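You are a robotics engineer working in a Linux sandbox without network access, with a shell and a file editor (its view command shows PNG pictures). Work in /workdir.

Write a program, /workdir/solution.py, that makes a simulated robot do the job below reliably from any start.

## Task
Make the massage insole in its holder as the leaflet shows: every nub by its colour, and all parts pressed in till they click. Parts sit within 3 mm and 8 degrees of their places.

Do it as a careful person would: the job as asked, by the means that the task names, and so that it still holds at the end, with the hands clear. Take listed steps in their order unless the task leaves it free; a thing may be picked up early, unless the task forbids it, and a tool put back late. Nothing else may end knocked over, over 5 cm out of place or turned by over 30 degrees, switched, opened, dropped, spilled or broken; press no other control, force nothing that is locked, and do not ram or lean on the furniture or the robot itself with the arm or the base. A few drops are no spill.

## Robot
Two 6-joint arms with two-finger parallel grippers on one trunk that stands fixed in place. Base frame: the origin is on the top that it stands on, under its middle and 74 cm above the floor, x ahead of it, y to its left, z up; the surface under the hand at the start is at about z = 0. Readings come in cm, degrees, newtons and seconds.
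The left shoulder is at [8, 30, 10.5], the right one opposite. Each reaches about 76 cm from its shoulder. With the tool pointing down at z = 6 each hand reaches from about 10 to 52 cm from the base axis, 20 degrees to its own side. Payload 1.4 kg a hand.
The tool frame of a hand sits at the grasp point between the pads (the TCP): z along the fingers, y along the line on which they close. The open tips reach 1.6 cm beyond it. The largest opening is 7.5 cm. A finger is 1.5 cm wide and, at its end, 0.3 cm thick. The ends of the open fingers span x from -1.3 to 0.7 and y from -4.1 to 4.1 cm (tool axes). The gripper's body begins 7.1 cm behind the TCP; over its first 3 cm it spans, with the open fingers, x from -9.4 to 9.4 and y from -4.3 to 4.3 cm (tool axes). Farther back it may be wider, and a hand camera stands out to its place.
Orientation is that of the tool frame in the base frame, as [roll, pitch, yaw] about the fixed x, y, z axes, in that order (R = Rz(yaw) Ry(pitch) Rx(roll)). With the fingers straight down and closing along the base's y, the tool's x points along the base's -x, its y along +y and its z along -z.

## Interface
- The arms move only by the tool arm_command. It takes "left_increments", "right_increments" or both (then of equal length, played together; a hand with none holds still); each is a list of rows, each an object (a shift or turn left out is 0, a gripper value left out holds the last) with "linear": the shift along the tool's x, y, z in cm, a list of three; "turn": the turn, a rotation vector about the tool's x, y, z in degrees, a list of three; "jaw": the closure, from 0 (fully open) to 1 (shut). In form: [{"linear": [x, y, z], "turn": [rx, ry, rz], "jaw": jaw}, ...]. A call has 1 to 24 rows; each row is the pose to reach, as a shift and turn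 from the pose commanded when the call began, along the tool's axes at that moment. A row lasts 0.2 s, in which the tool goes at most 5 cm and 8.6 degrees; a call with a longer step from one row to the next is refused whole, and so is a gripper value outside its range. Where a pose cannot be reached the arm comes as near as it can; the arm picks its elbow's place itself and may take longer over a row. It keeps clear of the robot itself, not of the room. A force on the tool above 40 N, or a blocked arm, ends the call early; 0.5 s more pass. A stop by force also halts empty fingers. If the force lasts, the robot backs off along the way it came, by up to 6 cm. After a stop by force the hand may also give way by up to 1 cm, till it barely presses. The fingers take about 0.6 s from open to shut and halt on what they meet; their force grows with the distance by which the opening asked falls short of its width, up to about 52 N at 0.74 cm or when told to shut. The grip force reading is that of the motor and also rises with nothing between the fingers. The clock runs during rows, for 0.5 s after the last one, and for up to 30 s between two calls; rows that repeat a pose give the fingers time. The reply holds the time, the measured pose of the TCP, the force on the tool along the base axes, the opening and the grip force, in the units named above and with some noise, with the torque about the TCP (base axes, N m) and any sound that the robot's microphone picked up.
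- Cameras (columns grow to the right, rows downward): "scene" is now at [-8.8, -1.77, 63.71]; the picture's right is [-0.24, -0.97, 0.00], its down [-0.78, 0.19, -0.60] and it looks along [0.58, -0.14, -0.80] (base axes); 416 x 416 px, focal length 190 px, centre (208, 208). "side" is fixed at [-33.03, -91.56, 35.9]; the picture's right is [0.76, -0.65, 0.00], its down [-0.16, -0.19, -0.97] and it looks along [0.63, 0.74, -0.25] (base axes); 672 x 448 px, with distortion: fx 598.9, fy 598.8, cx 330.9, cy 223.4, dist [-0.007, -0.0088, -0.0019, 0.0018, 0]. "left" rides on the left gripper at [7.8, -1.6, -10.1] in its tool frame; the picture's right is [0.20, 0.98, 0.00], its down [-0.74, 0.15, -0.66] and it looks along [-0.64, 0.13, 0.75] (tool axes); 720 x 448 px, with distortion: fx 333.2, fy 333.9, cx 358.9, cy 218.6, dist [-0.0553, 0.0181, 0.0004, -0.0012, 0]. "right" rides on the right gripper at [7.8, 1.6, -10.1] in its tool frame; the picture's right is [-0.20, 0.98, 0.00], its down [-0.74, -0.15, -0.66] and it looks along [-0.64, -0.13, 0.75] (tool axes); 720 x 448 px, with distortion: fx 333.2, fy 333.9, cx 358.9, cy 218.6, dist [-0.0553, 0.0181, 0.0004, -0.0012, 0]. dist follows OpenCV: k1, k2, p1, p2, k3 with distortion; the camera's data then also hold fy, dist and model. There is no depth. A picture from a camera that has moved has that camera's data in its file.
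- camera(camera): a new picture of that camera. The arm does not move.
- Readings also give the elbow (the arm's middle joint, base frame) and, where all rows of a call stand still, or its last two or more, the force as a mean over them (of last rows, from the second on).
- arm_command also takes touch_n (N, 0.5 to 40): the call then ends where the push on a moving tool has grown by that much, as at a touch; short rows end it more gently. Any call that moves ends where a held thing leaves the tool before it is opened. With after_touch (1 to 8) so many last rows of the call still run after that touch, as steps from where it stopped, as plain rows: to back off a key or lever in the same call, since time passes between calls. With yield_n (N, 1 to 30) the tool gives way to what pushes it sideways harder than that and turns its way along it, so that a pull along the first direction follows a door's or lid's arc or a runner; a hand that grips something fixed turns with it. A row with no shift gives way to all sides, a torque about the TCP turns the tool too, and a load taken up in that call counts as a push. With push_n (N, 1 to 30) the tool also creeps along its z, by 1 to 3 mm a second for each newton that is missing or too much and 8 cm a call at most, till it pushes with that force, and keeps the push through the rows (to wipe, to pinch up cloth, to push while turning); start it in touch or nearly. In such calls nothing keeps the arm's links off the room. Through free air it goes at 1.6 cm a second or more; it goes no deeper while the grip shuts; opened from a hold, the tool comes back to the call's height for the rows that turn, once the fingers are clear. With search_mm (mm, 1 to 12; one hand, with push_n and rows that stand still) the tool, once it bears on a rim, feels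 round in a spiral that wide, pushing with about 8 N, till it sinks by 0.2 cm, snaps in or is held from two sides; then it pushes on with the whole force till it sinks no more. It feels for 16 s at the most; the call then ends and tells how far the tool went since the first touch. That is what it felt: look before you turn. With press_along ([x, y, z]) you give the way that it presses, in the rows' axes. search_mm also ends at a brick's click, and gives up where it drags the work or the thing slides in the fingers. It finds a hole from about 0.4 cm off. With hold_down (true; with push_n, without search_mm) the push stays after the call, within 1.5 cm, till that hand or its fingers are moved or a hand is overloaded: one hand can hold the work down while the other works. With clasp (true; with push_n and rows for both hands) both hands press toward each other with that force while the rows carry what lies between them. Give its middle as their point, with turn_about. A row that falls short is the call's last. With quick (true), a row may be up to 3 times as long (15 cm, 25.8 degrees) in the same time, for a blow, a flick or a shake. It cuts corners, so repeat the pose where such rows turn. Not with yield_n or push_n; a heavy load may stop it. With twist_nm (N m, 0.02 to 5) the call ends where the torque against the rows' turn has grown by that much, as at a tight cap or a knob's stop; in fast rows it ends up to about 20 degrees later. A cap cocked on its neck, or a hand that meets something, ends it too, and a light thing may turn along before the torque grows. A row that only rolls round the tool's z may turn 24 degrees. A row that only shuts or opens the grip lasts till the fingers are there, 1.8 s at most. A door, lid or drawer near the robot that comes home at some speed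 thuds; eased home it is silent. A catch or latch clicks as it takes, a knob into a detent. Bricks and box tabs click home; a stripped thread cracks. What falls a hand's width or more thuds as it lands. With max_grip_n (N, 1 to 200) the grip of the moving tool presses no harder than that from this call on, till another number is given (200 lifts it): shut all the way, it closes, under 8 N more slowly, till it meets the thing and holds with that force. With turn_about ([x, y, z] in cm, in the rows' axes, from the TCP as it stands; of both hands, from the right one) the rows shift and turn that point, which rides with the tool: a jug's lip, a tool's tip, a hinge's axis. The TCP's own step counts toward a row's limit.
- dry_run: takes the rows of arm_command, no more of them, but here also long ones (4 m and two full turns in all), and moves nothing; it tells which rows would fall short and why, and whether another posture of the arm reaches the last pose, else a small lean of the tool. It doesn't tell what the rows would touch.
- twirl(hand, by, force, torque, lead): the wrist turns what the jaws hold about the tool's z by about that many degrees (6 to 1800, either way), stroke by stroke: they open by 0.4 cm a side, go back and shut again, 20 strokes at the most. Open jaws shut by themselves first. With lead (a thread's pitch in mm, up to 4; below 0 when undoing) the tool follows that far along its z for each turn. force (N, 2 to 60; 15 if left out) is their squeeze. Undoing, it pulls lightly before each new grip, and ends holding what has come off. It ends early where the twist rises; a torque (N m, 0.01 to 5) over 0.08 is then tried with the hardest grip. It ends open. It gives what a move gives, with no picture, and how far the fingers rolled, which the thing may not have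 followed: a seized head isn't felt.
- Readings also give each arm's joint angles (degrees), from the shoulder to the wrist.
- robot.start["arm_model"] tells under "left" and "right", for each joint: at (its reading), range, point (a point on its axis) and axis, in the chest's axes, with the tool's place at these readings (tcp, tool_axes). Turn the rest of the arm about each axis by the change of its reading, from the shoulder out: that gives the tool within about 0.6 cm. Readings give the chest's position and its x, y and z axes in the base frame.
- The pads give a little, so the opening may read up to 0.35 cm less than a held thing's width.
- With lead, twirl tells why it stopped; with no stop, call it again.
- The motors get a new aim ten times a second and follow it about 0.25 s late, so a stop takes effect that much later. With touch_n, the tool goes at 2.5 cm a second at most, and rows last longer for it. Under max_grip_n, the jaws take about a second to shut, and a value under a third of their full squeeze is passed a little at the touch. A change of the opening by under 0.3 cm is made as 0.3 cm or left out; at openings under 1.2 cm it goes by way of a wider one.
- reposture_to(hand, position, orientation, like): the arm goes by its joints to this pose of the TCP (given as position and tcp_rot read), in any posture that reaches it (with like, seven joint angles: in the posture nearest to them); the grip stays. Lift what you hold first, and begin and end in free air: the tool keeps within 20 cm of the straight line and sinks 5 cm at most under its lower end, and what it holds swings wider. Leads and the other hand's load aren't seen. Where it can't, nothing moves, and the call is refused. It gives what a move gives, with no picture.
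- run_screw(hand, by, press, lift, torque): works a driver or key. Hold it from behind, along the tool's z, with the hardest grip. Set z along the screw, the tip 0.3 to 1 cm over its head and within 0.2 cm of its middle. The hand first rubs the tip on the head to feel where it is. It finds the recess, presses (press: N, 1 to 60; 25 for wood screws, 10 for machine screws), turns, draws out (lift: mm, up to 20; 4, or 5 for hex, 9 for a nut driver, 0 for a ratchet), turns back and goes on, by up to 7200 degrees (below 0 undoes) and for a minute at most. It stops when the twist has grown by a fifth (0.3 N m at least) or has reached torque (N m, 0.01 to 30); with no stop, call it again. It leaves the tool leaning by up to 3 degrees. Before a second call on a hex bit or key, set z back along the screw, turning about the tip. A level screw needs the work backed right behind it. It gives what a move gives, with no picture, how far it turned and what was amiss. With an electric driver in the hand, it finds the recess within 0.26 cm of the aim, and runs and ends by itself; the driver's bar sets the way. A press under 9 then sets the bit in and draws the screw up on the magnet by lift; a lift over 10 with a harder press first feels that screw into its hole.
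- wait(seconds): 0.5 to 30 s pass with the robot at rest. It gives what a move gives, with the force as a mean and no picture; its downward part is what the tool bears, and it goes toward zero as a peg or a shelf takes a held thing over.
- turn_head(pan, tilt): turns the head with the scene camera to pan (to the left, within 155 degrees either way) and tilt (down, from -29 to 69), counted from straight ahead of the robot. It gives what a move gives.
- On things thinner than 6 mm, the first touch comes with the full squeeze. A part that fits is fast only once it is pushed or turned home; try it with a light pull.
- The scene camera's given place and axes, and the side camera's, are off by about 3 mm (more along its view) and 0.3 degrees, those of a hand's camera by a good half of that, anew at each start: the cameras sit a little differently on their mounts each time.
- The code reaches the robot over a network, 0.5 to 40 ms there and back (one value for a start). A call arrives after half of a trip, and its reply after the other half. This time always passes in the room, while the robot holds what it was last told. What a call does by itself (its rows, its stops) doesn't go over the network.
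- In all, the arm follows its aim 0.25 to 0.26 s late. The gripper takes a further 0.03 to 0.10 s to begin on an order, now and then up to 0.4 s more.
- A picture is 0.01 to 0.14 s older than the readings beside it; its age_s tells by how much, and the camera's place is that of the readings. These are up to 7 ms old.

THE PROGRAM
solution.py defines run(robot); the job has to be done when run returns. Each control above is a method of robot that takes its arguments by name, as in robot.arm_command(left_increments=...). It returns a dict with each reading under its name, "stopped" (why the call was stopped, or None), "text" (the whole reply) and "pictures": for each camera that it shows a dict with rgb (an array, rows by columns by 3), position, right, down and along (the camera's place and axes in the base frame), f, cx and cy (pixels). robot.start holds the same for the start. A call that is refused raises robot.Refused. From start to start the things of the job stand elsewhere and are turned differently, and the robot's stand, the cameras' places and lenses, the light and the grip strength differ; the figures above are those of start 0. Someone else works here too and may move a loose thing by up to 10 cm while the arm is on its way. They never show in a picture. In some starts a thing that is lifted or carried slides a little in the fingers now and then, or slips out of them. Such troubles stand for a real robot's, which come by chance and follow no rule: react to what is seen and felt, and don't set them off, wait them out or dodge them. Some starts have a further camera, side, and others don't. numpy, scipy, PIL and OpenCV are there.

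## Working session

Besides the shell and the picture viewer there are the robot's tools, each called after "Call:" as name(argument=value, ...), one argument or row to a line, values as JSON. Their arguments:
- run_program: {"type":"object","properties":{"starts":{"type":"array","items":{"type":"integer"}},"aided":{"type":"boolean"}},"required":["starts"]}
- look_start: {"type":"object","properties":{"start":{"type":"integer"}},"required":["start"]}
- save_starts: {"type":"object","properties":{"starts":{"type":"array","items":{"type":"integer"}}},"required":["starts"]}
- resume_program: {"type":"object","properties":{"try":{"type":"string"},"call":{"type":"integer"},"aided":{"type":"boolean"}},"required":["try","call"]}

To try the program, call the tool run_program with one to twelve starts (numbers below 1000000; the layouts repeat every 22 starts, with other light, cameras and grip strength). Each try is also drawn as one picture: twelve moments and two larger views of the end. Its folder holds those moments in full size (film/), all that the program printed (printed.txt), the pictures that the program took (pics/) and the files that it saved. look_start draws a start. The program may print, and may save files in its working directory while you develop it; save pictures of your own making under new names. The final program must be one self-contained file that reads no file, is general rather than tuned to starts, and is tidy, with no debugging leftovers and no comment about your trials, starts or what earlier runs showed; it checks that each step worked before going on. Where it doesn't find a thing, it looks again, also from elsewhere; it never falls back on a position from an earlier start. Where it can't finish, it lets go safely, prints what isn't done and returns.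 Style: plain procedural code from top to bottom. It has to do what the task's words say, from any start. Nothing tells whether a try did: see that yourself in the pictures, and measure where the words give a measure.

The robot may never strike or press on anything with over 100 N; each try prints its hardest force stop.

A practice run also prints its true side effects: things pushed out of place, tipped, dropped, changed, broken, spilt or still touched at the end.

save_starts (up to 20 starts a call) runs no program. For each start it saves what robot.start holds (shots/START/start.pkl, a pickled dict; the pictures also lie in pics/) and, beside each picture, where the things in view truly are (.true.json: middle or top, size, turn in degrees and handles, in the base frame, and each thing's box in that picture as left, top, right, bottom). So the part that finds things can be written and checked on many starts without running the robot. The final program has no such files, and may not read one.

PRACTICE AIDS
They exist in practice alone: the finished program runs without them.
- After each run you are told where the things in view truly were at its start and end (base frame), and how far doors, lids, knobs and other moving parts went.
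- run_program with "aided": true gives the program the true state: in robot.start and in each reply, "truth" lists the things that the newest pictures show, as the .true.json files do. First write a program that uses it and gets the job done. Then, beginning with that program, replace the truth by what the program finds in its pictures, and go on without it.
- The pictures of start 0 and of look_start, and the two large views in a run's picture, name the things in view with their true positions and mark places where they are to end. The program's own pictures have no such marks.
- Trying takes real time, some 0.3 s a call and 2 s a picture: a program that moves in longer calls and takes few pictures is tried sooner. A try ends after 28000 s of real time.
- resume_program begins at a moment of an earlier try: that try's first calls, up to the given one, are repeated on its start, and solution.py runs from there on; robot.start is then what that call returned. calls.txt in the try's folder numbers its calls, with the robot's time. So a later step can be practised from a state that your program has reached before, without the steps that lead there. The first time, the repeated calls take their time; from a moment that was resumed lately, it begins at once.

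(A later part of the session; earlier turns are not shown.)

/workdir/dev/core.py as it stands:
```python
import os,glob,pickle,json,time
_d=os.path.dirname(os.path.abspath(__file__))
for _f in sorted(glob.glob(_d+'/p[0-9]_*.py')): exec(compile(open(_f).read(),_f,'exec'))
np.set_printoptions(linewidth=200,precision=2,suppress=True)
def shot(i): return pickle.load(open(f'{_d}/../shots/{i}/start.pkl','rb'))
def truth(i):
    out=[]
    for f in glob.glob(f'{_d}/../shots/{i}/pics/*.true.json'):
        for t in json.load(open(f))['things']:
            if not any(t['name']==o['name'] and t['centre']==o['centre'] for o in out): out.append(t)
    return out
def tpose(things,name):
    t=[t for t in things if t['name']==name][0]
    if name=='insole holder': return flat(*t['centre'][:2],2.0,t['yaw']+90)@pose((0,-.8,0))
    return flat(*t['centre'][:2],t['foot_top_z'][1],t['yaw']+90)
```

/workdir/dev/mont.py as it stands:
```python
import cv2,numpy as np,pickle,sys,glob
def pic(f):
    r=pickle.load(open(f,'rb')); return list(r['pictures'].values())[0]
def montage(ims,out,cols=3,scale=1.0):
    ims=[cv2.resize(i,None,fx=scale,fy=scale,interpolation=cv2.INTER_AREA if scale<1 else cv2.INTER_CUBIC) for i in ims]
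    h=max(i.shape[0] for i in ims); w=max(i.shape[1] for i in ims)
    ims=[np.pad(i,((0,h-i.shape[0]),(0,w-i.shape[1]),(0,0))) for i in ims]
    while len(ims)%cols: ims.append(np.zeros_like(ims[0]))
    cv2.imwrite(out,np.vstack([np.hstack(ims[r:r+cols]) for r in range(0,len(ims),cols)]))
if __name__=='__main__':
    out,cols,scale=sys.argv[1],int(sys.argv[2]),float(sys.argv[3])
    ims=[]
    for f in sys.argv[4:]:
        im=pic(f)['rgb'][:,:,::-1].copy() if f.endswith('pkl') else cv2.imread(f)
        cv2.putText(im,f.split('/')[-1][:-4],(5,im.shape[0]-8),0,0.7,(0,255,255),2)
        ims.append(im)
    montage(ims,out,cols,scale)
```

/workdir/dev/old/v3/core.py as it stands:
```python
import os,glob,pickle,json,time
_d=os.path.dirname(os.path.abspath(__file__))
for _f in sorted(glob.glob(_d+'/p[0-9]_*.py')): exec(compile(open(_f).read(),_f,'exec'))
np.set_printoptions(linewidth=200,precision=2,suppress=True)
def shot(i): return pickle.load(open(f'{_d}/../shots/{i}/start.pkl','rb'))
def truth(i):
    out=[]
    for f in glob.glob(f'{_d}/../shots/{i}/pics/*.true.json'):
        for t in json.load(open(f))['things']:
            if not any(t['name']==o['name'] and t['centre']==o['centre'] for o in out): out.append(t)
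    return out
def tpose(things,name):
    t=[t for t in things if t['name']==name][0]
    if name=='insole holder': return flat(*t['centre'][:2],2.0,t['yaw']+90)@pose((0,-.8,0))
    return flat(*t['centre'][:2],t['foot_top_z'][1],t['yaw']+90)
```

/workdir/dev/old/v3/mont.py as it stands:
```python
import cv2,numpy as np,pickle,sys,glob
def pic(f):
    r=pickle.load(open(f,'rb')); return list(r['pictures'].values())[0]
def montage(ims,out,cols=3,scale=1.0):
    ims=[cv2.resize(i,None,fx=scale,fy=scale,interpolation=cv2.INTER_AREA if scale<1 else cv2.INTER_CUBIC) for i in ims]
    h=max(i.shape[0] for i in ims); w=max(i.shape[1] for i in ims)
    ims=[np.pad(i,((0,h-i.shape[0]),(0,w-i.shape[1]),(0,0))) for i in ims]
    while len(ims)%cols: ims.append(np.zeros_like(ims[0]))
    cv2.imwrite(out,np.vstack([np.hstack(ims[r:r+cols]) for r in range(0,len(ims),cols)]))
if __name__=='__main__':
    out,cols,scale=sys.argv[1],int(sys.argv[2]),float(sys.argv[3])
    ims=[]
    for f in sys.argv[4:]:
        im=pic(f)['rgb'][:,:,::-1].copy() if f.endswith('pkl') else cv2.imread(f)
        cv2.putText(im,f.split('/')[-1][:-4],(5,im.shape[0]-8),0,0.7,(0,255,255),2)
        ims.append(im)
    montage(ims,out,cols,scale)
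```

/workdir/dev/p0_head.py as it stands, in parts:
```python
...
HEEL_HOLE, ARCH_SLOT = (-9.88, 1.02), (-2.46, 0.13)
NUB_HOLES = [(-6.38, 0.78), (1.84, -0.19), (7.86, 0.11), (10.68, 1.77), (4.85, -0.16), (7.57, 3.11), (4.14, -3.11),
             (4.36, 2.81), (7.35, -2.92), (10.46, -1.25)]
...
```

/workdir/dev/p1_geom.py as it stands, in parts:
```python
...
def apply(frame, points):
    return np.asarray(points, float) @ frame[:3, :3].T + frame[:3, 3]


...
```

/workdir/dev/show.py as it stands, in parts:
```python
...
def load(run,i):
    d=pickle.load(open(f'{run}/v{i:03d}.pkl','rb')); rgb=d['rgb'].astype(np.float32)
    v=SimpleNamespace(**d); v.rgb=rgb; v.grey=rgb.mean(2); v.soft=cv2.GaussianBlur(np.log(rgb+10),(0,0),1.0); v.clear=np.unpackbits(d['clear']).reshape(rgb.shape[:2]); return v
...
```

```bash
cd /workdir/runs; awk '/INSTALL heel/,/INSTALL arch/' 023_start43/log.txt | cut -c1-260
```

```text
INSTALL heel cushion
plan heel cushion upright right score 9.2 tilt 24 joints [ 69.11  50.53  52.72  54.16  81.66 -19.23] [ 27.48 -23.01 140.04  55.31  67.19 -70.87]
  send t=70.1 right 2 None  at [ 24.17 -18.78  10.88] slack [ 0.06 -0.42 -0.96  0.49 -0.1   0.16] F [-0.3, 0.0, -3.3] gap 1.92 0.0  
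  send t=73.5 right 14 0.0  at [20.86 12.86 14.59] slack [ 0.3   0.34 -0.18 -0.02  0.33  0.26] F [-2.0, -6.1, -3.4] gap 7.47 0.1  
LOOK 14 right
  fit 14 green n 60 share 1.00 at [23.61 21.19  2.21] yaw -0.4 slant 0.7 moved [-0.19 -0.21  0.41  0.56 -0.35 -0.41] sd [0.03 0.06 0.06 0.4  0.42 2.62]
plan heel cushion upright right score 8.1 tilt 24 joints [70.8  52.16 49.91 53.97 88.46 -3.46] [ 28.65 -26.97 142.56  50.52  70.23 -53.82]
  send t=75.7 right 5 None  at [23.67 21.05  8.22] slack [-0.11  0.79 -0.53  0.09 -0.75 -0.68] F [-4.5, -10.0, -3.8] gap 7.47 0.1  
  send t=76.4 right 1 0.2  at [23.29 20.62  5.4 ] slack [-0.08 -1.22 -0.48 -0.06 -0.23 -0.19] F [3.3, 10.6, 2.1] gap 5.97 0.1  
LOOK 15 right
  fit 15 green n 60 share 1.00 at [23.91 20.98  2.44] yaw -0.5 slant 1.3 moved [ 0.3  -0.22  0.23  0.56 -0.33 -0.12] sd [0.01 0.02 0.02 0.27 0.28 0.89]
plan heel cushion upright right score 8.6 tilt 24 joints [70.41 51.79 50.6  53.66 88.35 -3.71] [ 28.65 -26.97 142.56  50.52  70.23 -53.82]
  send t=77.8 right 1 0.2  at [23.75 20.53  5.98] slack [-0.38 -1.51  0.82 -0.69  0.22 -0.31] F [0.3, 2.4, -0.8] gap 5.97 0.2  
LOOK 16 right
  fit 16 green n 60 share 1.00 at [24.18 20.87  2.32] yaw -0.5 slant 1.5 moved [ 0.27 -0.11 -0.12  0.04 -0.21  0.05] sd [0.01 0.03 0.02 0.28 0.29 0.86]
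  send t=79.2 right 4 None  at [24.02 20.43  3.79] slack [-0.25 -1.21  0.76 -0.62 -0.25 -0.22] F [0.9, 4.0, 0.9] gap 5.97 0.2  
  send t=80.1 right 1 None  at [24.13 20.54  6.01] slack [-0.07 -0.81  0.25 -0.1   0.35  0.36] F [1.9, 8.8, 1.3] gap 5.97 0.1  
  send t=81.0 right 2 None  at [23.94 20.57  4.35] slack [-0.17 -0.82  0.59 -0.44 -0.23  0.11] F [1.3, 5.9, 1.4] gap 5.97 0.1  
LOOK 17 right
  fit 17 green n 59 share 0.98 at [23.99 20.92  2.32] yaw -0.5 slant 1.7 moved [-0.2   0.05  0.    0.34  0.1  -0.03] sd [0.01 0.03 0.02 0.25 0.25 0.88]
  send t=82.5 right 4 1.0 {'max_grip_n': 35} at [23.86 20.5   4.15] slack [-0.1  -0.37  0.03 -0.16 -0.04  0.07] F [1.6, 2.0, -0.4] gap 3.72 26.5  
held [ 0.38 -0.    1.84] wanted [ 0.46 -0.    1.91]
  send t=83.8 right 4 None  at [23.91 20.54  7.62] slack [-0.03  0.45 -0.31  0.37  0.09  0.14] F [-1.8, -6.3, -0.9] gap 3.72 34.0  
  send t=87.7 right 16 None  at [ 21.23 -19.15   7.04] slack [-0.29 -0.32  0.67  0.21 -0.46 -0.68] F [0.6, 3.0, 0.9] gap 3.81 39.7  
LOOK 18 right
  fit 18 green n 45 share 1.00 at [ 0.28 -0.05  1.89] yaw -106.0 slant 156.4 moved [-0.09 -0.05  0.05  0.82  0.33 -2.43] sd [0.02 0.01 0.04 0.34 0.26 0.77]
  fit 18 green n 43 share 1.00 at [ 0.29 -0.05  1.88] yaw -109.8 slant 156.1 moved [-0.09 -0.05  0.04  0.22  0.61 -6.23] sd [0.03 0.01 0.05 0.48 0.36 1.17]
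  fit 18 bright n 255 share 0.94 at [ 30.93 -18.07   3.43] yaw 9.4 slant 1.5 moved [ 0.27  0.28  0.67 -0.1  -1.92 -0.53] sd [0.01 0.01 0.01 0.05 0.04 0.05]
  learn right [-0.02  0.52 -0.03  0.82  0.17 -3.3 ] left over z 0.25 slant 0.46
miss heel cushion 0 [-0.64 -0.16 -1.39 -3.18  6.98 -2.07] in tool [0.83 0.74 1.06] held [ 0.28 -0.05  1.89]
  send t=90.0 right 8 None  at [ 20.48 -19.33   5.92] slack [ 0.04 -0.08  0.02  0.19  0.39  0.59] F [-0.7, 0.5, 0.5] gap 3.84 36.1  
poise short [ 1.59 -0.34 -0.03  0.17] height 0.47
  send t=91.8 right 6 None  at [ 20.57 -19.19   5.92] slack [-0.21 -0.34  0.09  0.47  0.28  0.02] F [2.2, 0.0, -0.2] gap 3.84 36.6  
poise short [ 1.41  0.09  0.16 -0.12] height 0.41
  send t=93.7 right 7 None  at [ 20.42 -19.28   5.14] slack [0.18 0.5  0.94 1.7  1.   0.25] F [1.7, 0.9, 2.0] gap 3.84 37.1  
LOOK 19 right
  fit 19 green n 41 share 0.93 at [ 0.35 -0.01  1.77] yaw -105.2 slant 156.8 moved [-0.03 -0.01 -0.07  0.53 -0.02 -1.62] sd [0.03 0.02 0.05 0.35 0.29 0.82]
  fit 19 green n 43 share 1.00 at [ 0.34 -0.04  1.8 ] yaw -109.8 slant 156.4 moved [-0.04 -0.04 -0.04  0.21  0.35 -6.24] sd [0.03 0.02 0.05 0.48 0.39 1.28]
  fit 19 bright n 227 share 0.94 at [ 30.49 -18.48   2.96] yaw 7.6 slant 0.3 moved [-0.08  0.01 -0.09  0.    0.2   0.13] sd [0.01 0.01 0.01 0.05 0.04 0.05]
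  learn right [-0.01  0.5   0.07  0.85  0.22 -3.3 ] left over z 0.10 slant 0.22
miss heel cushion 1 [ 0.09  0.06  0.23 -1.34  0.42  0.75] in tool [-0.17 -0.07 -0.18] held [ 0.35 -0.01  1.77]
  send t=96.1 right 8 None  at [ 20.68 -19.14   6.24] slack [-0.06  0.07  0.06  0.23  0.31  0.53] F [1.1, 0.9, 0.3] gap 3.84 36.7  
poise short [ 3.28 -0.08 -0.    0.29] height 0.92
  send t=98.0 right 7 None  at [ 20.39 -19.25   4.93] slack [-0.26  0.48  0.91  2.06  0.62 -0.03] F [2.2, -0.3, 1.0] gap 3.84 37.0  
LOOK 20 right
  fit 20 green n 40 share 0.91 at [ 0.34 -0.01  1.78] yaw -105.3 slant 156.6 moved [-0.04 -0.01 -0.06  0.58  0.13 -1.76] sd [0.03 0.02 0.05 0.36 0.28 0.82]
  fit 20 green n 43 share 1.00 at [ 0.33 -0.04  1.82] yaw -110.2 slant 156.3 moved [-0.05 -0.04 -0.02  0.21  0.43 -6.67] sd [0.03 0.02 0.05 0.48 0.37 1.25]
  fit 20 bright n 222 share 0.94 at [ 30.42 -18.44   2.85] yaw 7.7 slant 0.2 moved [-0.03  0.08 -0.04 -0.04  0.01  0.17] sd [0.01 0.01 0.01 0.05 0.04 0.05]
  learn right [-0.01  0.51  0.08  0.87  0.25 -3.29] left over z 0.04 slant 0.13
miss heel cushion 2 [ 0.05  0.04  0.37 -1.01  0.63 -0.31] in tool [-0.2  -0.04 -0.32] held [ 0.34 -0.01  1.78]
  send t=100.3 right 8 None  at [ 20.76 -18.94   6.21] slack [-0.39  0.02  0.02  0.86 -0.07 -0.28] F [1.2, -0.3, 0.0] gap 3.84 36.7  
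poise short [ 3.07  0.48 -0.03 -0.27] height 0.86
  send t=102.1 right 6 None  at [ 20.63 -19.14   6.12] slack [ 0.12 -0.12  0.02  0.26  0.67  0.78] F [0.0, 0.2, 0.2] gap 3.84 36.5  
poise short [ 3.06 -0.1  -0.27  0.08] height 0.86
  send t=103.8 right 6 None  at [ 20.61 -19.01   6.15] slack [ 0.26 -0.07 -0.02  0.39  0.74  0.82] F [0.0, 1.1, 1.0] gap 3.84 36.4  
poise short [ 3.05 -0.02  0.2   0.38] height 0.85
  send t=105.8 right 7 None  at [ 20.34 -19.13   5.28] slack [0.16 1.36 1.27 1.39 1.09 0.13] F [-1.3, -0.6, 7.8] gap 3.84 36.6  
LOOK 21 right
  fit 21 green n 34 share 0.77 at [ 0.3  -0.01  1.88] yaw -104.8 slant 156.5 moved [-0.07 -0.01  0.04  0.4   0.26 -1.2 ] sd [0.03 0.02 0.05 0.37 0.29 0.86]
  fit 21 green n 39 share 0.91 at [ 0.34 -0.05  1.81] yaw -110.7 slant 156.2 moved [-0.04 -0.05 -0.03  0.23  0.57 -7.16] sd [0.03 0.02 0.05 0.48 0.38 1.33]
  fit 21 bright n 221 share 0.94 at [ 30.51 -18.51   2.83] yaw 7.4 slant 0.2 moved [ 0.11 -0.05 -0.    0.05  0.03 -0.3 ] sd [0.01 0.01 0.01 0.05 0.04 0.05]
  learn right [-0.01  0.53  0.08  0.88  0.27 -3.31] left over z 0.02 slant 0.12
miss heel cushion 3 [ 0.17 -0.22  0.07 -2.04  0.57 -0.2 ] in tool [ 0.14 -0.2  -0.15] held [ 0.3  -0.01  1.88]
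  send t=108.1 right 8 None  at [ 20.82 -19.29   6.29] slack [-0.06  0.05  0.09  0.29  0.43  0.56] F [-0.5, -1.3, -0.6] gap 3.84 36.2  
poise short [ 3.3  -0.    0.11  0.32] height 0.93
  send t=110.1 right 7 None  at [ 20.54 -19.44   5.3 ] slack [-0.1   1.34  1.19  1.58  0.6  -0.03] F [-0.8, 0.0, 7.7] gap 3.84 36.6  
LOOK 22 right
  fit 22 green n 35 share 0.80 at [0.35 0.   1.74] yaw -105.3 slant 156.9 moved [-0.02  0.   -0.1   0.53 -0.18 -1.67] sd [0.03 0.02 0.05 0.36 0.29 0.83]
  fit 22 green n 37 share 0.86 at [ 0.31 -0.03  1.83] yaw -109.5 slant 157.0 moved [-0.07 -0.03 -0.01  0.19 -0.2  -5.91] sd [0.03 0.02 0.05 0.48 0.43 1.34]
  fit 22 bright n 228 share 0.94 at [ 30.53 -18.52   2.85] yaw 7.4 slant 0.2 moved [ 0.02  0.01  0.03  0.02 -0.08 -0.07] sd [0.01 0.01 0.01 0.05 0.04 0.05]
  learn right [-0.01  0.55  0.09  0.9   0.29 -3.31] left over z 0.03 slant 0.12
miss heel cushion 4 [-0.03  0.25 -0.03 -1.24  1.63 -0.72] in tool [-0.21  0.07  0.13] held [0.35 0.   1.74]
  send t=112.4 right 8 None  at [ 20.85 -18.95   6.18] slack [-0.11 -0.02  0.12  0.16  0.49  0.39] F [1.4, 0.6, 0.1] gap 3.84 35.8  
poise short [ 3.27 -0.11  0.23  0.17] height 0.92
  send t=114.2 right 6 None  at [ 20.98 -19.     6.25] slack [-0.07  0.18  0.14  0.51  0.21  0.03] F [1.3, -0.4, -1.2] gap 3.84 36.8  
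poise short [ 3.48  0.13 -0.22 -0.31] height 0.98
  send t=115.9 right 6 None  at [ 20.81 -19.03   6.18] slack [-0.3   0.14  0.07  0.24  0.12  0.05] F [0.0, -0.2, -0.6] gap 3.84 36.7  
poise short [ 3.34 -0.27 -0.02 -0.11] height 0.94
  send t=117.7 right 6 None  at [ 20.92 -19.05   6.16] slack [-0.05  0.04  0.04  0.36  0.42  0.31] F [1.7, 0.2, 0.0] gap 3.84 36.7  
poise short [ 3.21 -0.03 -0.24 -0.19] height 0.90
  send t=119.7 right 7 None  at [ 20.62 -19.18   5.22] slack [-0.19  1.36  1.24  1.44  0.59 -0.3 ] F [-1.8, -1.1, 7.1] gap 3.84 36.5  
LOOK 23 right
  fit 23 green n 39 share 0.89 at [ 0.35 -0.01  1.75] yaw -105.2 slant 156.9 moved [-0.02 -0.01 -0.09  0.52 -0.12 -1.6 ] sd [0.03 0.01 0.04 0.35 0.28 0.79]
  fit 23 green n 41 share 0.91 at [ 0.33 -0.02  1.79] yaw -109.2 slant 157.0 moved [-0.05 -0.02 -0.05  0.21 -0.23 -5.59] sd [0.03 0.02 0.05 0.47 0.38 1.17]
  fit 23 bright n 230 share 0.94 at [ 30.5  -18.56   2.77] yaw 7.4 slant 0.0 moved [-0.02 -0.03 -0.06 -0.13  0.05  0.  ] sd [0.01 0.01 0.01 0.05 0.04 0.05]
  learn right [-0.01  0.55  0.08  0.9   0.29 -3.29] left over z -0.02 slant 0.03
miss heel cushion 5 [-0.12 -0.06 -0.01 -1.62  1.01  0.52] in tool [ 0.08  0.11 -0.02] held [ 0.35 -0.01  1.75]
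  send t=122.0 right 8 None  at [ 20.77 -19.05   6.14] slack [-0.21 -0.15  0.18  0.41  0.1   0.19] F [0.3, -0.5, 0.0] gap 3.84 36.3  
poise short [ 3.18  0.17 -0.05  0.06] height 0.90
  send t=123.7 right 6 None  at [ 20.65 -19.2    6.14] slack [-0.07 -0.03  0.21  0.1   0.2   0.18] F [1.5, 0.9, 1.4] gap 3.84 36.4  
poise short [ 3.4  -0.28 -0.33 -0.25] height 0.97
  send t=125.5 right 6 None  at [ 20.69 -19.05   6.17] slack [-0.3   0.    0.19  0.44  0.18  0.11] F [1.2, -0.5, 0.1] gap 3.84 36.6  
poise short [ 3.34 -0.01  0.05 -0.04] height 0.95
  send t=127.5 right 7 None  at [ 20.39 -19.25   4.79] slack [-0.07  0.36  0.91  1.87  0.53 -0.03] F [0.6, 1.0, 1.6] gap 3.84 36.9  
LOOK 24 right
  fit 24 green n 37 share 0.84 at [0.33 0.   1.8 ] yaw -105.1 slant 156.6 moved [-0.05  0.   -0.04  0.47  0.13 -1.48] sd [0.03 0.02 0.05 0.36 0.28 0.82]
  fit 24 green n 42 share 0.95 at [ 0.32 -0.03  1.82] yaw -109.0 slant 156.3 moved [-0.05 -0.03 -0.02  0.27  0.45 -5.5 ] sd [0.03 0.02 0.05 0.47 0.37 1.2 ]
  fit 24 bright n 223 share 0.95 at [ 30.41 -18.51   2.83] yaw 7.5 slant 0.1 moved [-0.09  0.05  0.05  0.1   0.04  0.2 ] sd [0.01 0.01 0.01 0.05 0.04 0.05]
  learn right [-0.01  0.55  0.09  0.9   0.3  -3.31] left over z 0.02 slant 0.06
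miss heel cushion 6 [ 0.08  0.03  0.53 -0.24 -0.42  0.4 ] in tool [-0.25 -0.06 -0.47] held [0.33 0.   1.8 ]
  send t=129.8 right 8 None  at [ 20.13 -19.43   4.31] slack [-0.23  2.1   3.92  4.55  3.03 -0.27] F [2.2, 0.7, 17.0] gap 3.84 36.2  heard: snap
  send t=130.9 right 3 None  at [ 20.44 -19.21   4.58] slack [0.12 0.47 0.22 0.51 0.27 0.02] F [-1.1, -1.3, 0.9] gap 3.84 36.3  
  send t=132.2 right 1 0.38  at [ 20.39 -19.18   4.62] slack [-0.04  0.57  0.26  0.4   0.25 -0.04] F [-0.7, -0.9, 2.1] gap 4.65 0.0  
  send t=133.8 right 5 None  at [ 20.34 -19.19   7.74] slack [-0.14 -0.08 -0.56  0.27  0.18 -0.11] F [0.4, -0.3, -1.8] gap 4.65 0.1  
pressed heel cushion True
INSTALL arch support
```

```bash
cd /workdir/dev; cat > z1.py <<'E'
from core import *
from mont import montage
d=shot(0)
ims=[cv2.resize(d['pictures']['side']['rgb'][60:300,150:510,::-1],None,fx=2.5,fy=2.5), cv2.resize(d['pictures']['left']['rgb'][:,:,::-1],None,fx=1.25,fy=1.25)]
d=shot(1)
ims+=[cv2.resize(d['pictures']['side']['rgb'][60:300,150:510,::-1],None,fx=2.5,fy=2.5), cv2.resize(d['pictures']['left']['rgb'][:,:,::-1],None,fx=1.25,fy=1.25)]
ims=[cv2.resize(i,(900,600)) for i in ims]
montage(ims,'/workdir/tmp/a.png',2)
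E
python3 z1.py; cat /workdir/shots/0/pics/*scene.true.json | head -c 300; cat > z2.py <<'E'
import glob,re,numpy as np
rows=[]
for f in sorted(glob.glob('/workdir/runs/0[12][0-9]_*/log.txt')):
    if int(f.split('/')[3][:3])<17: continue
    F=None; prev=None
    for l in open(f):
        if l.startswith('  send'):
            F=eval(re.search(r' F (\[.*?\])',l).group(1))
        m=re.match(r'miss (\w+) \w+ (\d) \[(.*?)\]',l)
        if m and int(m.group(2))>0:
            v=np.array(m.group(3).split(),float); rows.append((m.group(1)[:4],v[2],F[2],np.hypot(*v[:2])))
for kind in ('nub','heel','arch'):
    r=np.array([x[1:] for x in rows if (x[0]==kind or kind=='nub' and x[0] not in('heel','arch'))])
    print(kind,len(r))
    for lo,hi in zip([-1,0,.1,.15,.2,.25,.3,.35,.4,.5,.6],[0,.1,.15,.2,.25,.3,.35,.4,.5,.6,2]):
        s=r[(r[:,0]>lo)&(r[:,0]<=hi)]
        print('  z',lo,hi,len(s),np.sort(s[:,1]) if len(s)<16 else np.percentile(s[:,1],[0,10,50,90,100]).round(1))
E
python3 z2.py
```

```text
{"time_s": 0.0, "things": [{"name": "insole holder", "centre": [31.5, -19.1, 1.5], "size": [13.0, 28.4, 2.9], "yaw": -87.0, "tilt": 0, "foot_top_z": [0.0, 2.9], "box": [201, 187, 256, 253]}, {"name": "moulded footbed", "centre": [30.6, 7.5, 2.1], "size": [9.2, 25.3, 0.8], "yaw": -93.0, "tilt": 0, "fnub 373
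  z -1 0 28 [ 1.4  4.2  5.8  8.7 10.8]
  z 0 0.1 30 [2.8 3.8 6.1 7.4 8.6]
  z 0.1 0.15 17 [2.5 3.4 4.7 5.6 6.4]
  z 0.15 0.2 7 [1.3 2.6 4.5 5.  5.  5.7 6.4]
  z 0.2 0.25 4 [1.  2.8 5.  5.9]
  z 0.25 0.3 2 [3.9 5.5]
  z 0.3 0.35 0 []
  z 0.35 0.4 5 [1.7 3.2 4.1 4.5 4.6]
  z 0.4 0.5 3 [0.6 3.9 4.9]
  z 0.5 0.6 166 [0.  2.3 4.3 6.1 8.8]
  z 0.6 2 111 [0.9 2.4 4.3 6.1 9.2]
heel 72
  z -1 0 3 [6.4 7.1 7.7]
  z 0 0.1 25 [2.3 3.7 5.8 7.5 8.3]
  z 0.1 0.15 2 [1.2 6.6]
  z 0.15 0.2 0 []
  z 0.2 0.25 2 [2.  2.3]
  z 0.25 0.3 1 [5.]
  z 0.3 0.35 2 [0.7 2.4]
  z 0.35 0.4 3 [1.  5.4 5.6]
  z 0.4 0.5 6 [1.5 1.6 1.6 2.2 3.5 3.7]
  z 0.5 0.6 19 [1.6 2.2 4.1 5.5 7.5]
  z 0.6 2 9 [3.2 3.6 3.7 4.1 4.2 4.6 4.6 4.9 4.9]
arch 58
  z -1 0 16 [3.5 4.5 6.1 8.6 9.1]
  z 0 0.1 12 [3.8 4.3 5.  5.8 6.1 6.4 7.4 7.6 7.9 8.3 8.6 8.6]
  z 0.1 0.15 0 []
  z 0.15 0.2 0 []
  z 0.2 0.25 0 []
  z 0.25 0.3 0 []
  z 0.3 0.35 0 []
  z 0.35 0.4 0 []
  z 0.4 0.5 7 [3.7 3.7 3.9 5.1 5.4 5.4 6.9]
  z 0.5 0.6 20 [2.4 3.  4.4 6.5 7.8]
  z 0.6 2 3 [2.5 5.2 7.6]
```

View /workdir/tmp/a.png

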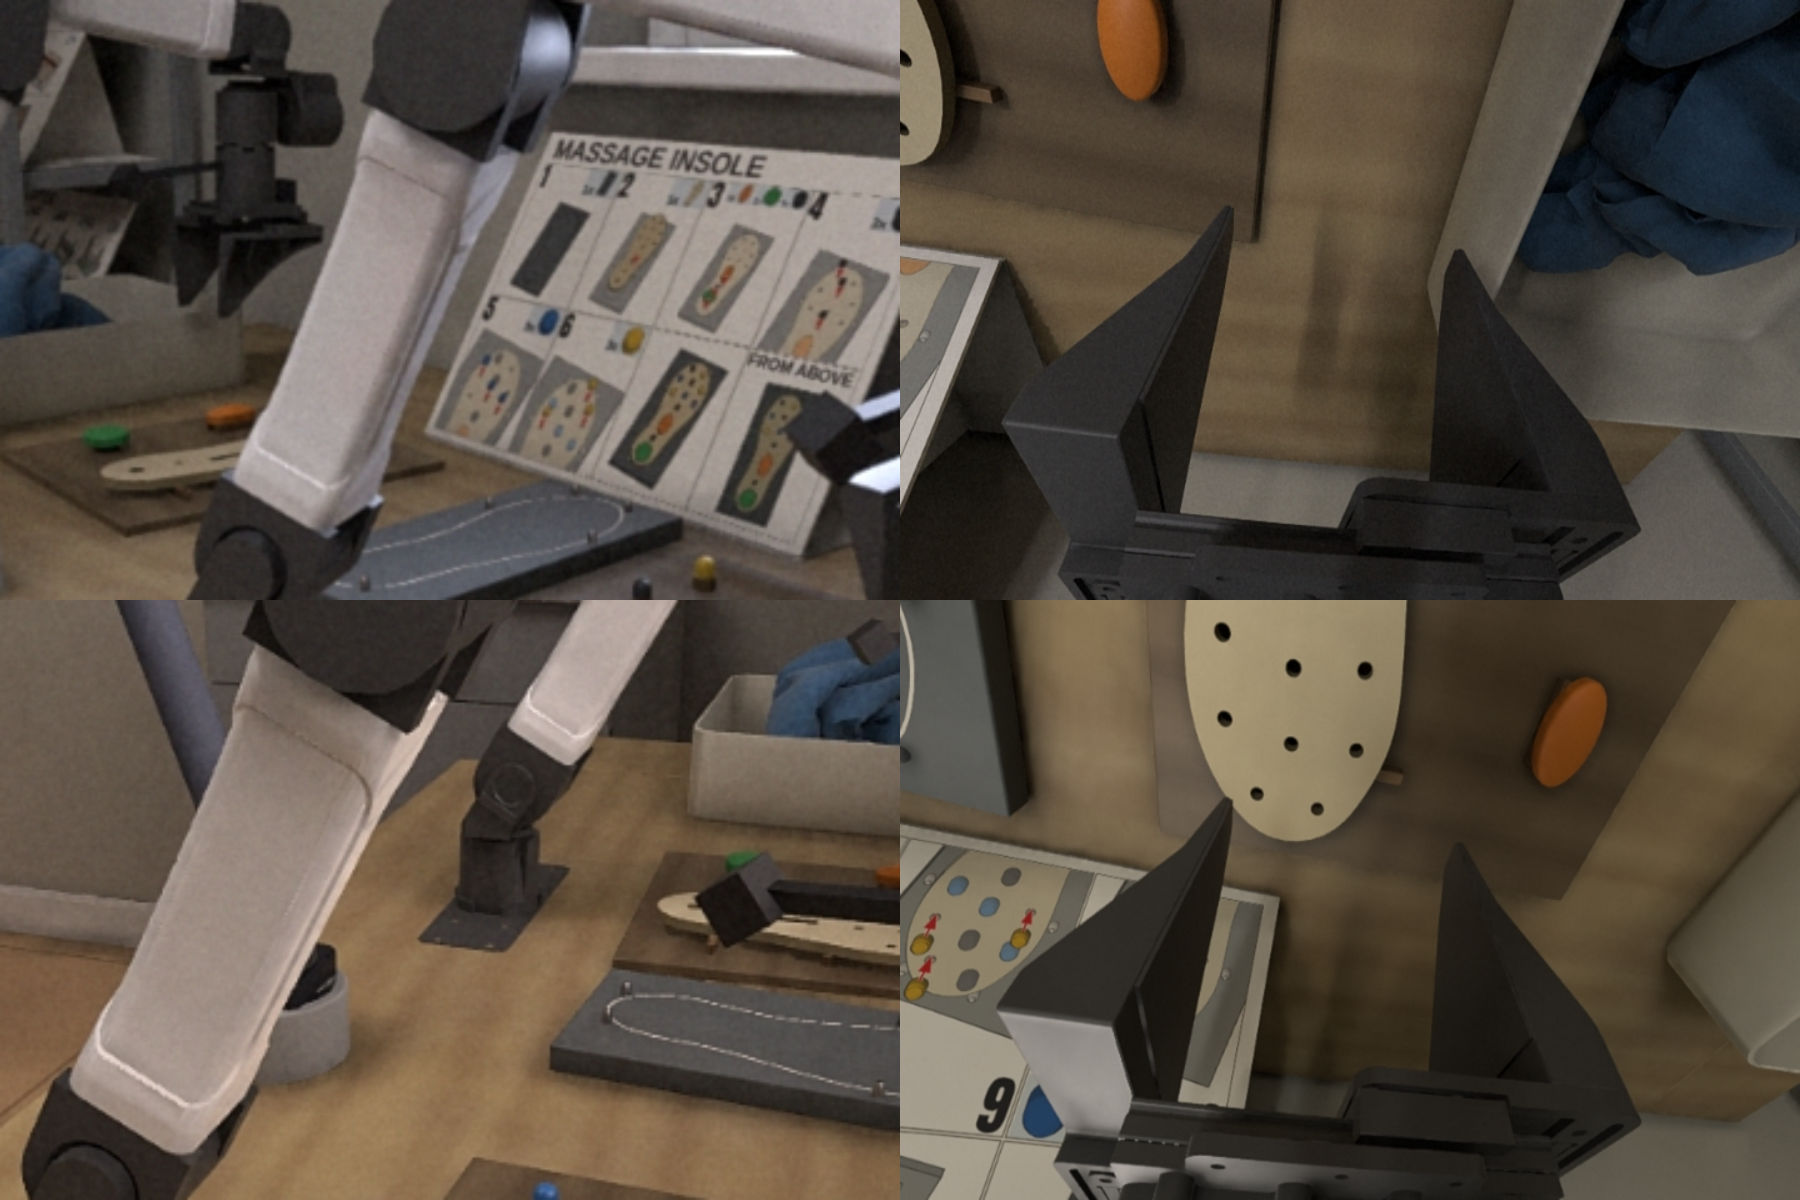

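```bash
cd /workdir/dev; python3 - <<'E'
from core import *
import glob
for run in sorted(glob.glob('/workdir/runs/020*')+glob.glob('/workdir/runs/019*')):
    for f in glob.glob(run+'/drops*.pkl'):
        R=pickle.load(open(f,'rb'))
        for r in R:
            t=r['true']; 
            if 'bed' not in r: print(r.keys()); break
            loc=apply(np.linalg.inv(r['bed']),t['centre'])
            d=np.linalg.norm(np.array(NUB_HOLES+[HEEL_HOLE,ARCH_SLOT])-loc[:2],axis=1)
            print(run[-11:],r['name'][:10],t['centre'],'tilt',t['tilt'],'local',loc,'hole',d.argmin(),'%.2f'%d.min(),'from',np.linalg.norm(np.array(t['centre'][:2])-r['at'][:2]).round(1))
E
cat ex9.py | head -70
```

```text
def run(robot):
    rng = np.random.default_rng(int(abs(robot.start['left_position'][0]) * 100))
    work = make_work(robot)
    for arm in work.arms:
        synchronise(arm)
        calibrate_camera(arm)
    survey(work, [work.holder, work.bed, work.board])
    for pad in work.pads:
        pad.rough = work.bed.rough
    survey(work, work.pads)
    lay_footbed(work, work.parts[0])
    order = [2, 3, 1, 4, 7, 10, 5, 8, 11]
    records = []
    for k in order:
        part = work.parts[k]
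        try:
            grip = take(work, part)
            arm = grip.arm
            if part.source is work.board:
                del work.nubs[part.socket]
            goal = where(arm, work.bed) @ grip.seat @ np.linalg.inv(grip.held)
            arm.load = 0
            mode = rng.choice(['hover', 'transit', 'low'], p=[.4, .4, .2])
            if mode == 'transit':
                drive(arm, raised(hand(arm), 8 - hand(arm)[2, 3]))
                frames = path(arm, hand(arm), raised(goal, 8 - goal[2, 3]), 3.2)
                cut = int(rng.integers(1, len(frames) - 1))
                back, rows = np.linalg.inv(forward(arm.side, arm.aim)), []
                for i, f in enumerate(frames[:24]):
                    arm.aim = inverse(arm.side, f) - arm.offsets
                    step = difference(back @ forward(arm.side, arm.aim), np.eye(4))
                    rows.append({'linear': step[:3].tolist(), 'turn': step[3:].tolist()} | ({'jaw': jaw_for(arm.gap + .45)} if i >= cut else {}))
                read(arm, robot.arm_command(**{arm.name + '_increments': rows}))
                at = frames[max(cut - 1, 0)][:3, 3]
            else:
                bring(work, arm, pose((*rng.normal(0, .2, 2), 2.3 if mode == 'hover' else 1.3)) @ goal)
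                at = hand(arm)[:3, 3]
                set_jaw(arm, arm.gap + .45)
            robot.wait(seconds=1.5)
            views = []
            for distance, turn in ((27, 0), (19, 40), (19, -40)):
                target = np.r_[at[:2], 2]
                bring(work, arm, viewpoint(arm, target, distance, bearing(arm, target) + turn), 0.0, 11)
                v = look(arm)
                for thing in (work.bed, work.board):
                    if arm.name in thing.seen and np.linalg.norm(thing.rough[:2, 3] - at[:2]) < 14: sight(work, arm, thing, v)
                truth = robot.camera(camera=arm.name)['truth']
                views.append((v.index, truth))
                mine = [t for t in truth if t['name'].startswith(part.name.split()[0]) and np.hypot(*(np.array(t['centre'][:2]) - at[:2])) < 25]
            say('DROP', part.name, mode, at, [(t['centre'], t['tilt'], t['yaw']) for t in mine])
            records.append(dict(name=part.name, mode=mode, at=at, views=views, bed=where(arm, work.bed), board=where(arm, work.board), holder=work.holder.rough, nubs=dict(work.nubs)))
            _pickle.dump(records, open('drops.pkl', 'wb'))
        except Exception:
            import traceback; say(traceback.format_exc())Traceback (most recent call last):
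  File "<stdin>", line 7, in <module>
KeyError: 'true'
```

```bash
cd /workdir/dev; python3 - <<'E'
from core import *
import glob
for run in sorted(glob.glob('/workdir/runs/020*')):
    for f in glob.glob(run+'/drops2.pkl'):
        R=pickle.load(open(f,'rb'))
        for r in R:
            t=r['true']; 
            loc=apply(np.linalg.inv(r['bed']),t['centre'])
            d=np.linalg.norm(np.array(NUB_HOLES+[HEEL_HOLE,ARCH_SLOT])-loc[:2],axis=1)
            print(run[-11:],r['name'][:10],r['mode'],t['centre'],'tilt',t['tilt'],'local',loc,'hole',d.argmin(),'%.2f'%d.min(),'from',np.linalg.norm(np.array(t['centre'][:2])-r['at'][:2]).round(1))
E
cat core.py; grep -n "^scan\|INSTALL\|NOTE" /workdir/runs/022_start0/log.txt /workdir/runs/022_start3/log.txt | cut -d: -f3- | cut -c1-220
```

```text
/020_start0 heel cushi hover [21.7, -19.7, 3.6] tilt 20 local [-9.52  0.58  0.83] hole 10 0.56 from 0.3
/020_start0 arch suppo transit [38.3, 0.5, 1.9] tilt 0 local [ 8.81 19.24 -0.97] hole 5 16.18 from 1.1
/020_start0 black nub transit [24.3, -40.3, 1.9] tilt 0 local [ -8.23 -20.89  -0.5 ] hole 6 21.66 from 1.0
/020_start0 black nub low [32.7, -20.6, 3.4] tilt 90 local [ 1.55 -1.6   0.63] hole 1 1.44 from 1.7
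/020_start0 blue nub hover [36.4, -19.7, 3.2] tilt 0 local [ 5.37 -1.06  0.42] hole 4 1.04 from 1.1
/020_start0 yellow nub hover [36.1, -17.2, 3.8] tilt 0 local [5.45 1.44 0.96] hole 4 1.71 from 1.3
/020_start0 black nub low [40.3, -18.8, 3.4] tilt 90 local [ 9.5  -0.29  0.64] hole 9 1.36 from 1.9
/020_start0 blue nub transit [37.4, -37.1, 1.9] tilt 0 local [  5.8  -18.53  -0.77] hole 6 15.51 from 1.6
/020_start0 yellow nub low [38.5, -21.5, 3.4] tilt 90 local [ 7.45 -3.01  0.65] hole 8 0.13 from 0.0
/020_start3 heel cushi transit [29.6, 22.3, 1.7] tilt 2 local [-1.64 17.47 -0.86] hole 7 15.84 from 1.1
/020_start3 arch suppo hover [27.8, 4.6, 3.8] tilt 0 local [-2.78 -0.64  0.94] hole 11 0.83 from 0.2
/020_start3 black nub hover [24.3, 5.6, 3.2] tilt 0 local [-8.43  1.    0.39] hole 10 1.45 from 1.8
/020_start3 black nub transit [38.6, -11.3, 1.5] tilt 90 local [  5.85 -16.18  -1.31] hole 6 13.18 from 6.5
/020_start3 blue nub transit [35.0, -2.8, 0.6] tilt 90 local [ 2.34 -7.4  -2.17] hole 6 4.65 from 3.6
/020_start3 yellow nub hover [34.9, 7.0, 3.8] tilt 0 local [2.4  2.24 0.95] hole 7 2.04 from 1.7
/020_start3 black nub low [38.0, 5.5, 3.8] tilt 0 local [5.51 0.75 1.03] hole 4 1.12 from 1.7
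/020_start3 blue nub transit [40.8, -3.1, 0.6] tilt 90 local [ 8.17 -7.72 -2.18] hole 8 4.87 from 1.5
/020_start3 yellow nub transit [30.8, -17.1, 1.8] tilt 152 local [ -1.94 -21.82  -0.97] hole 6 19.68 from 2.4
/020_start7 heel cushi low [22.9, -18.6, 3.6] tilt 0 local [-11.29   1.38   0.75] hole 10 1.45 from 1.0
/020_start7 arch suppo low [30.6, -19.3, 3.8] tilt 0 local [-3.55  0.14  1.12] hole 11 1.09 from 1.3
/020_start7 black nub hover [26.4, -19.2, 3.2] tilt 0 local [-7.87  0.79  0.39] hole 0 1.49 from 1.8
/020_start7 black nub hover [35.0, -18.8, 3.4] tilt 90 local [0.67 0.77 0.6 ] hole 1 1.51 from 1.6
/020_start7 blue nub hover [38.1, -20.4, 3.4] tilt 90 local [ 3.74 -1.07  0.58] hole 4 1.44 from 1.6
/020_start7 yellow nub transit [39.0, -28.5, 0.6] tilt 90 local [ 4.19 -9.17 -2.2 ] hole 6 6.06 from 2.4
/020_start7 black nub hover [41.6, -18.9, 3.4] tilt 90 local [7.28 0.39 0.59] hole 2 0.64 from 0.4
/020_start7 blue nub transit [48.2, -33.5, 0.6] tilt 90 local [ 13.1  -14.62  -2.18] hole 8 13.04 from 10.3
/020_start7 yellow nub hover [40.0, -21.2, 3.4] tilt 90 local [ 5.62 -1.83  0.61] hole 4 1.84 from 2.2
/020_start9 heel cushi hover [22.0, 7.9, 3.5] tilt 18 local [-10.97   1.81   0.63] hole 10 1.34 from 0.9
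/020_start9 arch suppo transit [37.8, 25.2, 1.9] tilt 2 local [ 5.13 18.83 -0.9 ] hole 5 15.91 from 0.9
/020_start9 black nub hover [25.5, 7.7, 3.2] tilt 0 local [-6.05  0.89  0.34] hole 0 0.35 from 0.5
/020_start9 black nub transit [34.1, 4.1, 3.8] tilt 0 local [ 2.47 -2.9   1.01] hole 6 1.69 from 1.0
/020_start9 blue nub hover [36.0, 7.6, 3.4] tilt 90 local [4.44 0.43 0.55] hole 4 0.72 from 0.6
/020_start9 yellow nub transit [28.0, -17.0, 1.5] tilt 90 local [ -4.04 -24.1   -1.23] hole 6 22.53 from 4.1
/020_start9 black nub hover [40.2, 7.0, 3.8] tilt 0 local [ 8.64 -0.31  0.98] hole 2 0.88 from 0.8
/020_start9 blue nub hover [39.0, 11.1, 3.4] tilt 90 local [7.54 3.79 0.36] hole 5 0.68 from 1.2
/020_start9 yellow nub hover [39.2, 5.2, 3.4] tilt 90 local [ 7.64 -2.01  0.57] hole 8 0.95 from 1.4
import os,glob,pickle,json,time
_d=os.path.dirname(os.path.abspath(__file__))
for _f in sorted(glob.glob(_d+'/p[0-9]_*.py')): exec(compile(open(_f).read(),_f,'exec'))
np.set_printoptions(linewidth=200,precision=2,suppress=True)
def shot(i): return pickle.load(open(f'{_d}/../shots/{i}/start.pkl','rb'))
def truth(i):
    out=[]
    for f in glob.glob(f'{_d}/../shots/{i}/pics/*.true.json'):
        for t in json.load(open(f))['things']:
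            if not any(t['name']==o['name'] and t['centre']==o['centre'] for o in out): out.append(t)
    return out
def tpose(things,name):
    t=[t for t in things if t['name']==name][0]
    if name=='insole holder': return flat(*t['centre'][:2],2.0,t['yaw']+90)@pose((0,-.8,0))
    return flat(*t['centre'][:2],t['foot_top_z'][1],t['yaw']+90)
NOTE slid False [-0.15  0.    0.28 -1.75  1.96 -0.25]
NOTE slid False [-0.09 -0.17  0.12  2.35  1.5   2.88]
INSTALL black nub
NOTE staged hover
NOTE lost at [ 24.83 -19.02   6.71]
scan black nub [0.26 0.33 0.15 0.17 0.47 0.57 0.05 0.06 0.03 0.04] [ 25.28 -17.43   3.73] slant 87 heading -117
scan black nub [0.44 0.41 0.08 0.24 0.41 0.41 0.13 0.08 0.06 0.04] [ 25.4  -17.79   4.  ] slant 14 heading -75
NOTE lost in hand
scan black nub [0.26 0.31 0.14 0.19 0.46 0.62 0.03 0.04 0.02 0.02] [ 23.06 -16.02   3.59] slant 90 heading -141
scan black nub [0.46 0.69 0.46 0.69 0.   0.   0.   0.   0.   0.03] [ 22.76 -15.98   3.4 ] slant 89 heading -141
scan black nub [0.23 0.3  0.18 0.27 0.34 0.4  0.1  0.15 0.05 0.05] [ 28.07 -14.17   2.7 ] slant 91 heading -28
scan black nub [0.31 0.4  0.32 0.   0.   0.   0.   0.   0.   0.  ] [ 27.85 -14.15   2.45] slant 92 heading -27
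scan black nub [0.24 0.3  0.17 0.2  0.43 0.51 0.1  0.16 0.42 0.52] [ 27.75 -13.97   2.9 ] slant 96 heading 3
scan black nub [0.38 0.5  0.38 0.49 0.   0.   0.   0.   0.   0.  ] [ 27.55 -13.91   2.65] slant 93 heading 3
INSTALL heel cushion
NOTE staged transit
NOTE lost at [ 22.84 -17.74   8.07]
scan heel cushion [0.45 0.44 0.   0.   0.  ] [ 25.45 -12.79   3.17] slant 3 heading -23
scan heel cushion [0.47 0.   0.   0.   0.  ] [ 25.23 -12.77   3.41] slant 6 heading -101
INSTALL arch support
NOTE staged transit
NOTE lost at [37.78  4.19  8.01]
scan arch support [0.15 0.   0.   0.   0.  ] [33.41  8.61  2.05] slant 4 heading 134
scan arch support [0.16 0.   0.   0.   0.  ] [33.21  8.75  2.14] slant 3 heading -166
NOTE lost at [33.19  8.74  1.59]
scan arch support [0.21 0.2  0.   0.   0.  ] [33.37  8.79  2.13] slant 6 heading 129
scan arch support [0.17 0.   0.   0.   0.  ] [33.22  8.7   2.23] slant 8 heading 160
NOTE lost at [33.15  8.72  1.68]
scan arch support [0.21 0.   0.2  0.   0.  ] [33.41  8.77  2.09] slant 7 heading 133
scan arch support [0.18 0.   0.   0.   0.  ] [33.24  8.77  2.22] slant 5 heading 109
NOTE lost at [33.22  8.81  1.68]
scan arch support [0.2  0.19 0.   0.   0.  ] [33.42  8.77  2.11] slant 8 heading 123
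scan arch support [0.17 0.   0.   0.   0.  ] [33.17  8.66  2.25] slant 6 heading 116
NOTE lost at [33.14  8.72  1.7 ]
scan arch support [0.22 0.22 0.16 0.   0.  ] [33.41  8.77  2.05] slant 6 heading 113
scan arch support [0.16 0.   0.   0.   0.  ] [33.18  8.7   2.23] slant 5 heading 114
NOTE lost at [33.16  8.75  1.68]
scan arch support [0.19 0.19 0.   0.   0.  ] [33.45  8.73  2.03] slant 8 heading 113
scan arch support [0.18 0.   0.   0.   0.  ] [33.22  8.74  2.3 ] slant 8 heading 121
NOTE lost at [33.18  8.8   1.76]
scan arch support [0.2 0.  0.2 0.  0. ] [33.44  8.73  2.04] slant 8 heading 133
scan arch support [0.17 0.   0.   0.   0.  ] [33.2   8.68  2.3 ] slant 8 heading 129
NOTE lost at [33.15  8.73  1.75]
scan arch support [0.21 0.   0.2  0.   0.  ] [33.45  8.75  2.05] slant 7 heading 134
scan arch support [0.15 0.   0.   0.   0.  ] [33.21  8.67  2.25] slant 7 heading 123
NOTE lost at [33.17  8.73  1.71]
scan arch support [0.21 0.   0.21 0.   0.  ] [33.44  8.76  2.  ] slant 6 heading 113
scan arch support [0.19 0.   0.   0.   0.  ] [33.24  8.74  2.28] slant 7 heading 126
NOTE stopped the arch support does not click in
INSTALL black nub
NOTE staged hover
NOTE lost at [26.05  5.6   7.15]
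scan black nub [0.58 0.53 0.17 0.29 0.1  0.21 0.11 0.12 0.05 0.07] [26.36  5.95  3.34] slant 4 heading 77
scan black nub [0.57 0.44 0.58 0.34 0.58 0.4  0.53 0.29 0.56 0.21] [26.26  5.72  3.5 ] slant 3 heading 77
INSTALL heel cushion
NOTE staged transit
NOTE lost at [28.67 17.94  8.02]
scan heel cushion [0.48 0.   0.   0.   0.48] [29.94 23.46  2.03] slant 4 heading 38
scan heel cushion [0.5 0.  0.  0.  0. ] [29.73 23.65  2.24] slant 0 heading 143
INSTALL arch support
NOTE staged hover
NOTE lost at [27.85  5.25  6.8 ]
scan arch support [0.33 0.33 0.25 0.11 0.3 ] [28.48  5.51  3.41] slant 1 heading -12
scan arch support [0.33 0.31 0.   0.04 0.01] [28.27  5.8   3.55] slant 2 heading -112
INSTALL black nub
NOTE staged hover
NOTE lost at [34.22  4.7   7.01]
scan black nub [0.58 0.52 0.03 0.06 0.   0.06 0.05 0.07 0.01 0.1 ] [34.56  4.87  3.46] slant 5 heading 61
scan black nub [0.58 0.48 0.59 0.45 0.58 0.49 0.   0.   0.   0.13] [34.49  4.77  3.44] slant 2 heading 89
INSTALL black nub
NOTE staged transit
NOTE lost at [32.16 -7.99  8.42]
scan black nub [0.36 0.35 0.26 0.26 0.03 0.03 0.27 0.34 0.   0.  ] [ 33.94 -19.3    0.88] slant 27 heading -43
scan black nub [0.27 0.27 0.02 0.24 0.08 0.26 0.   0.31 0.01 0.02] [ 34.02 -19.49   0.96] slant 81 heading -66
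NOTE lost at [ 34.24 -19.98   0.87]
scan black nub [0.36 0.35 0.06 0.19 0.29 0.   0.35 0.29 0.   0.  ] [ 34.06 -19.42   1.12] slant 29 heading -56
scan black nub [0.26 0.26 0.2  0.25 0.01 0.09 0.07 0.26 0.13 0.13] [ 33.95 -19.38   1.12] slant 79 heading 5
scan black nub [0.23 0.28 0.24 0.3  0.39 0.36 0.23 0.25 0.08 0.09] [ 34.08 -19.19   0.96] slant 29 heading -61
scan black nub [0.26 0.25 0.02 0.22 0.09 0.25 0.03 0.22 0.   0.11] [ 33.89 -19.47   1.07] slant 18 heading -58
NOTE stopped the black nub is lost
```

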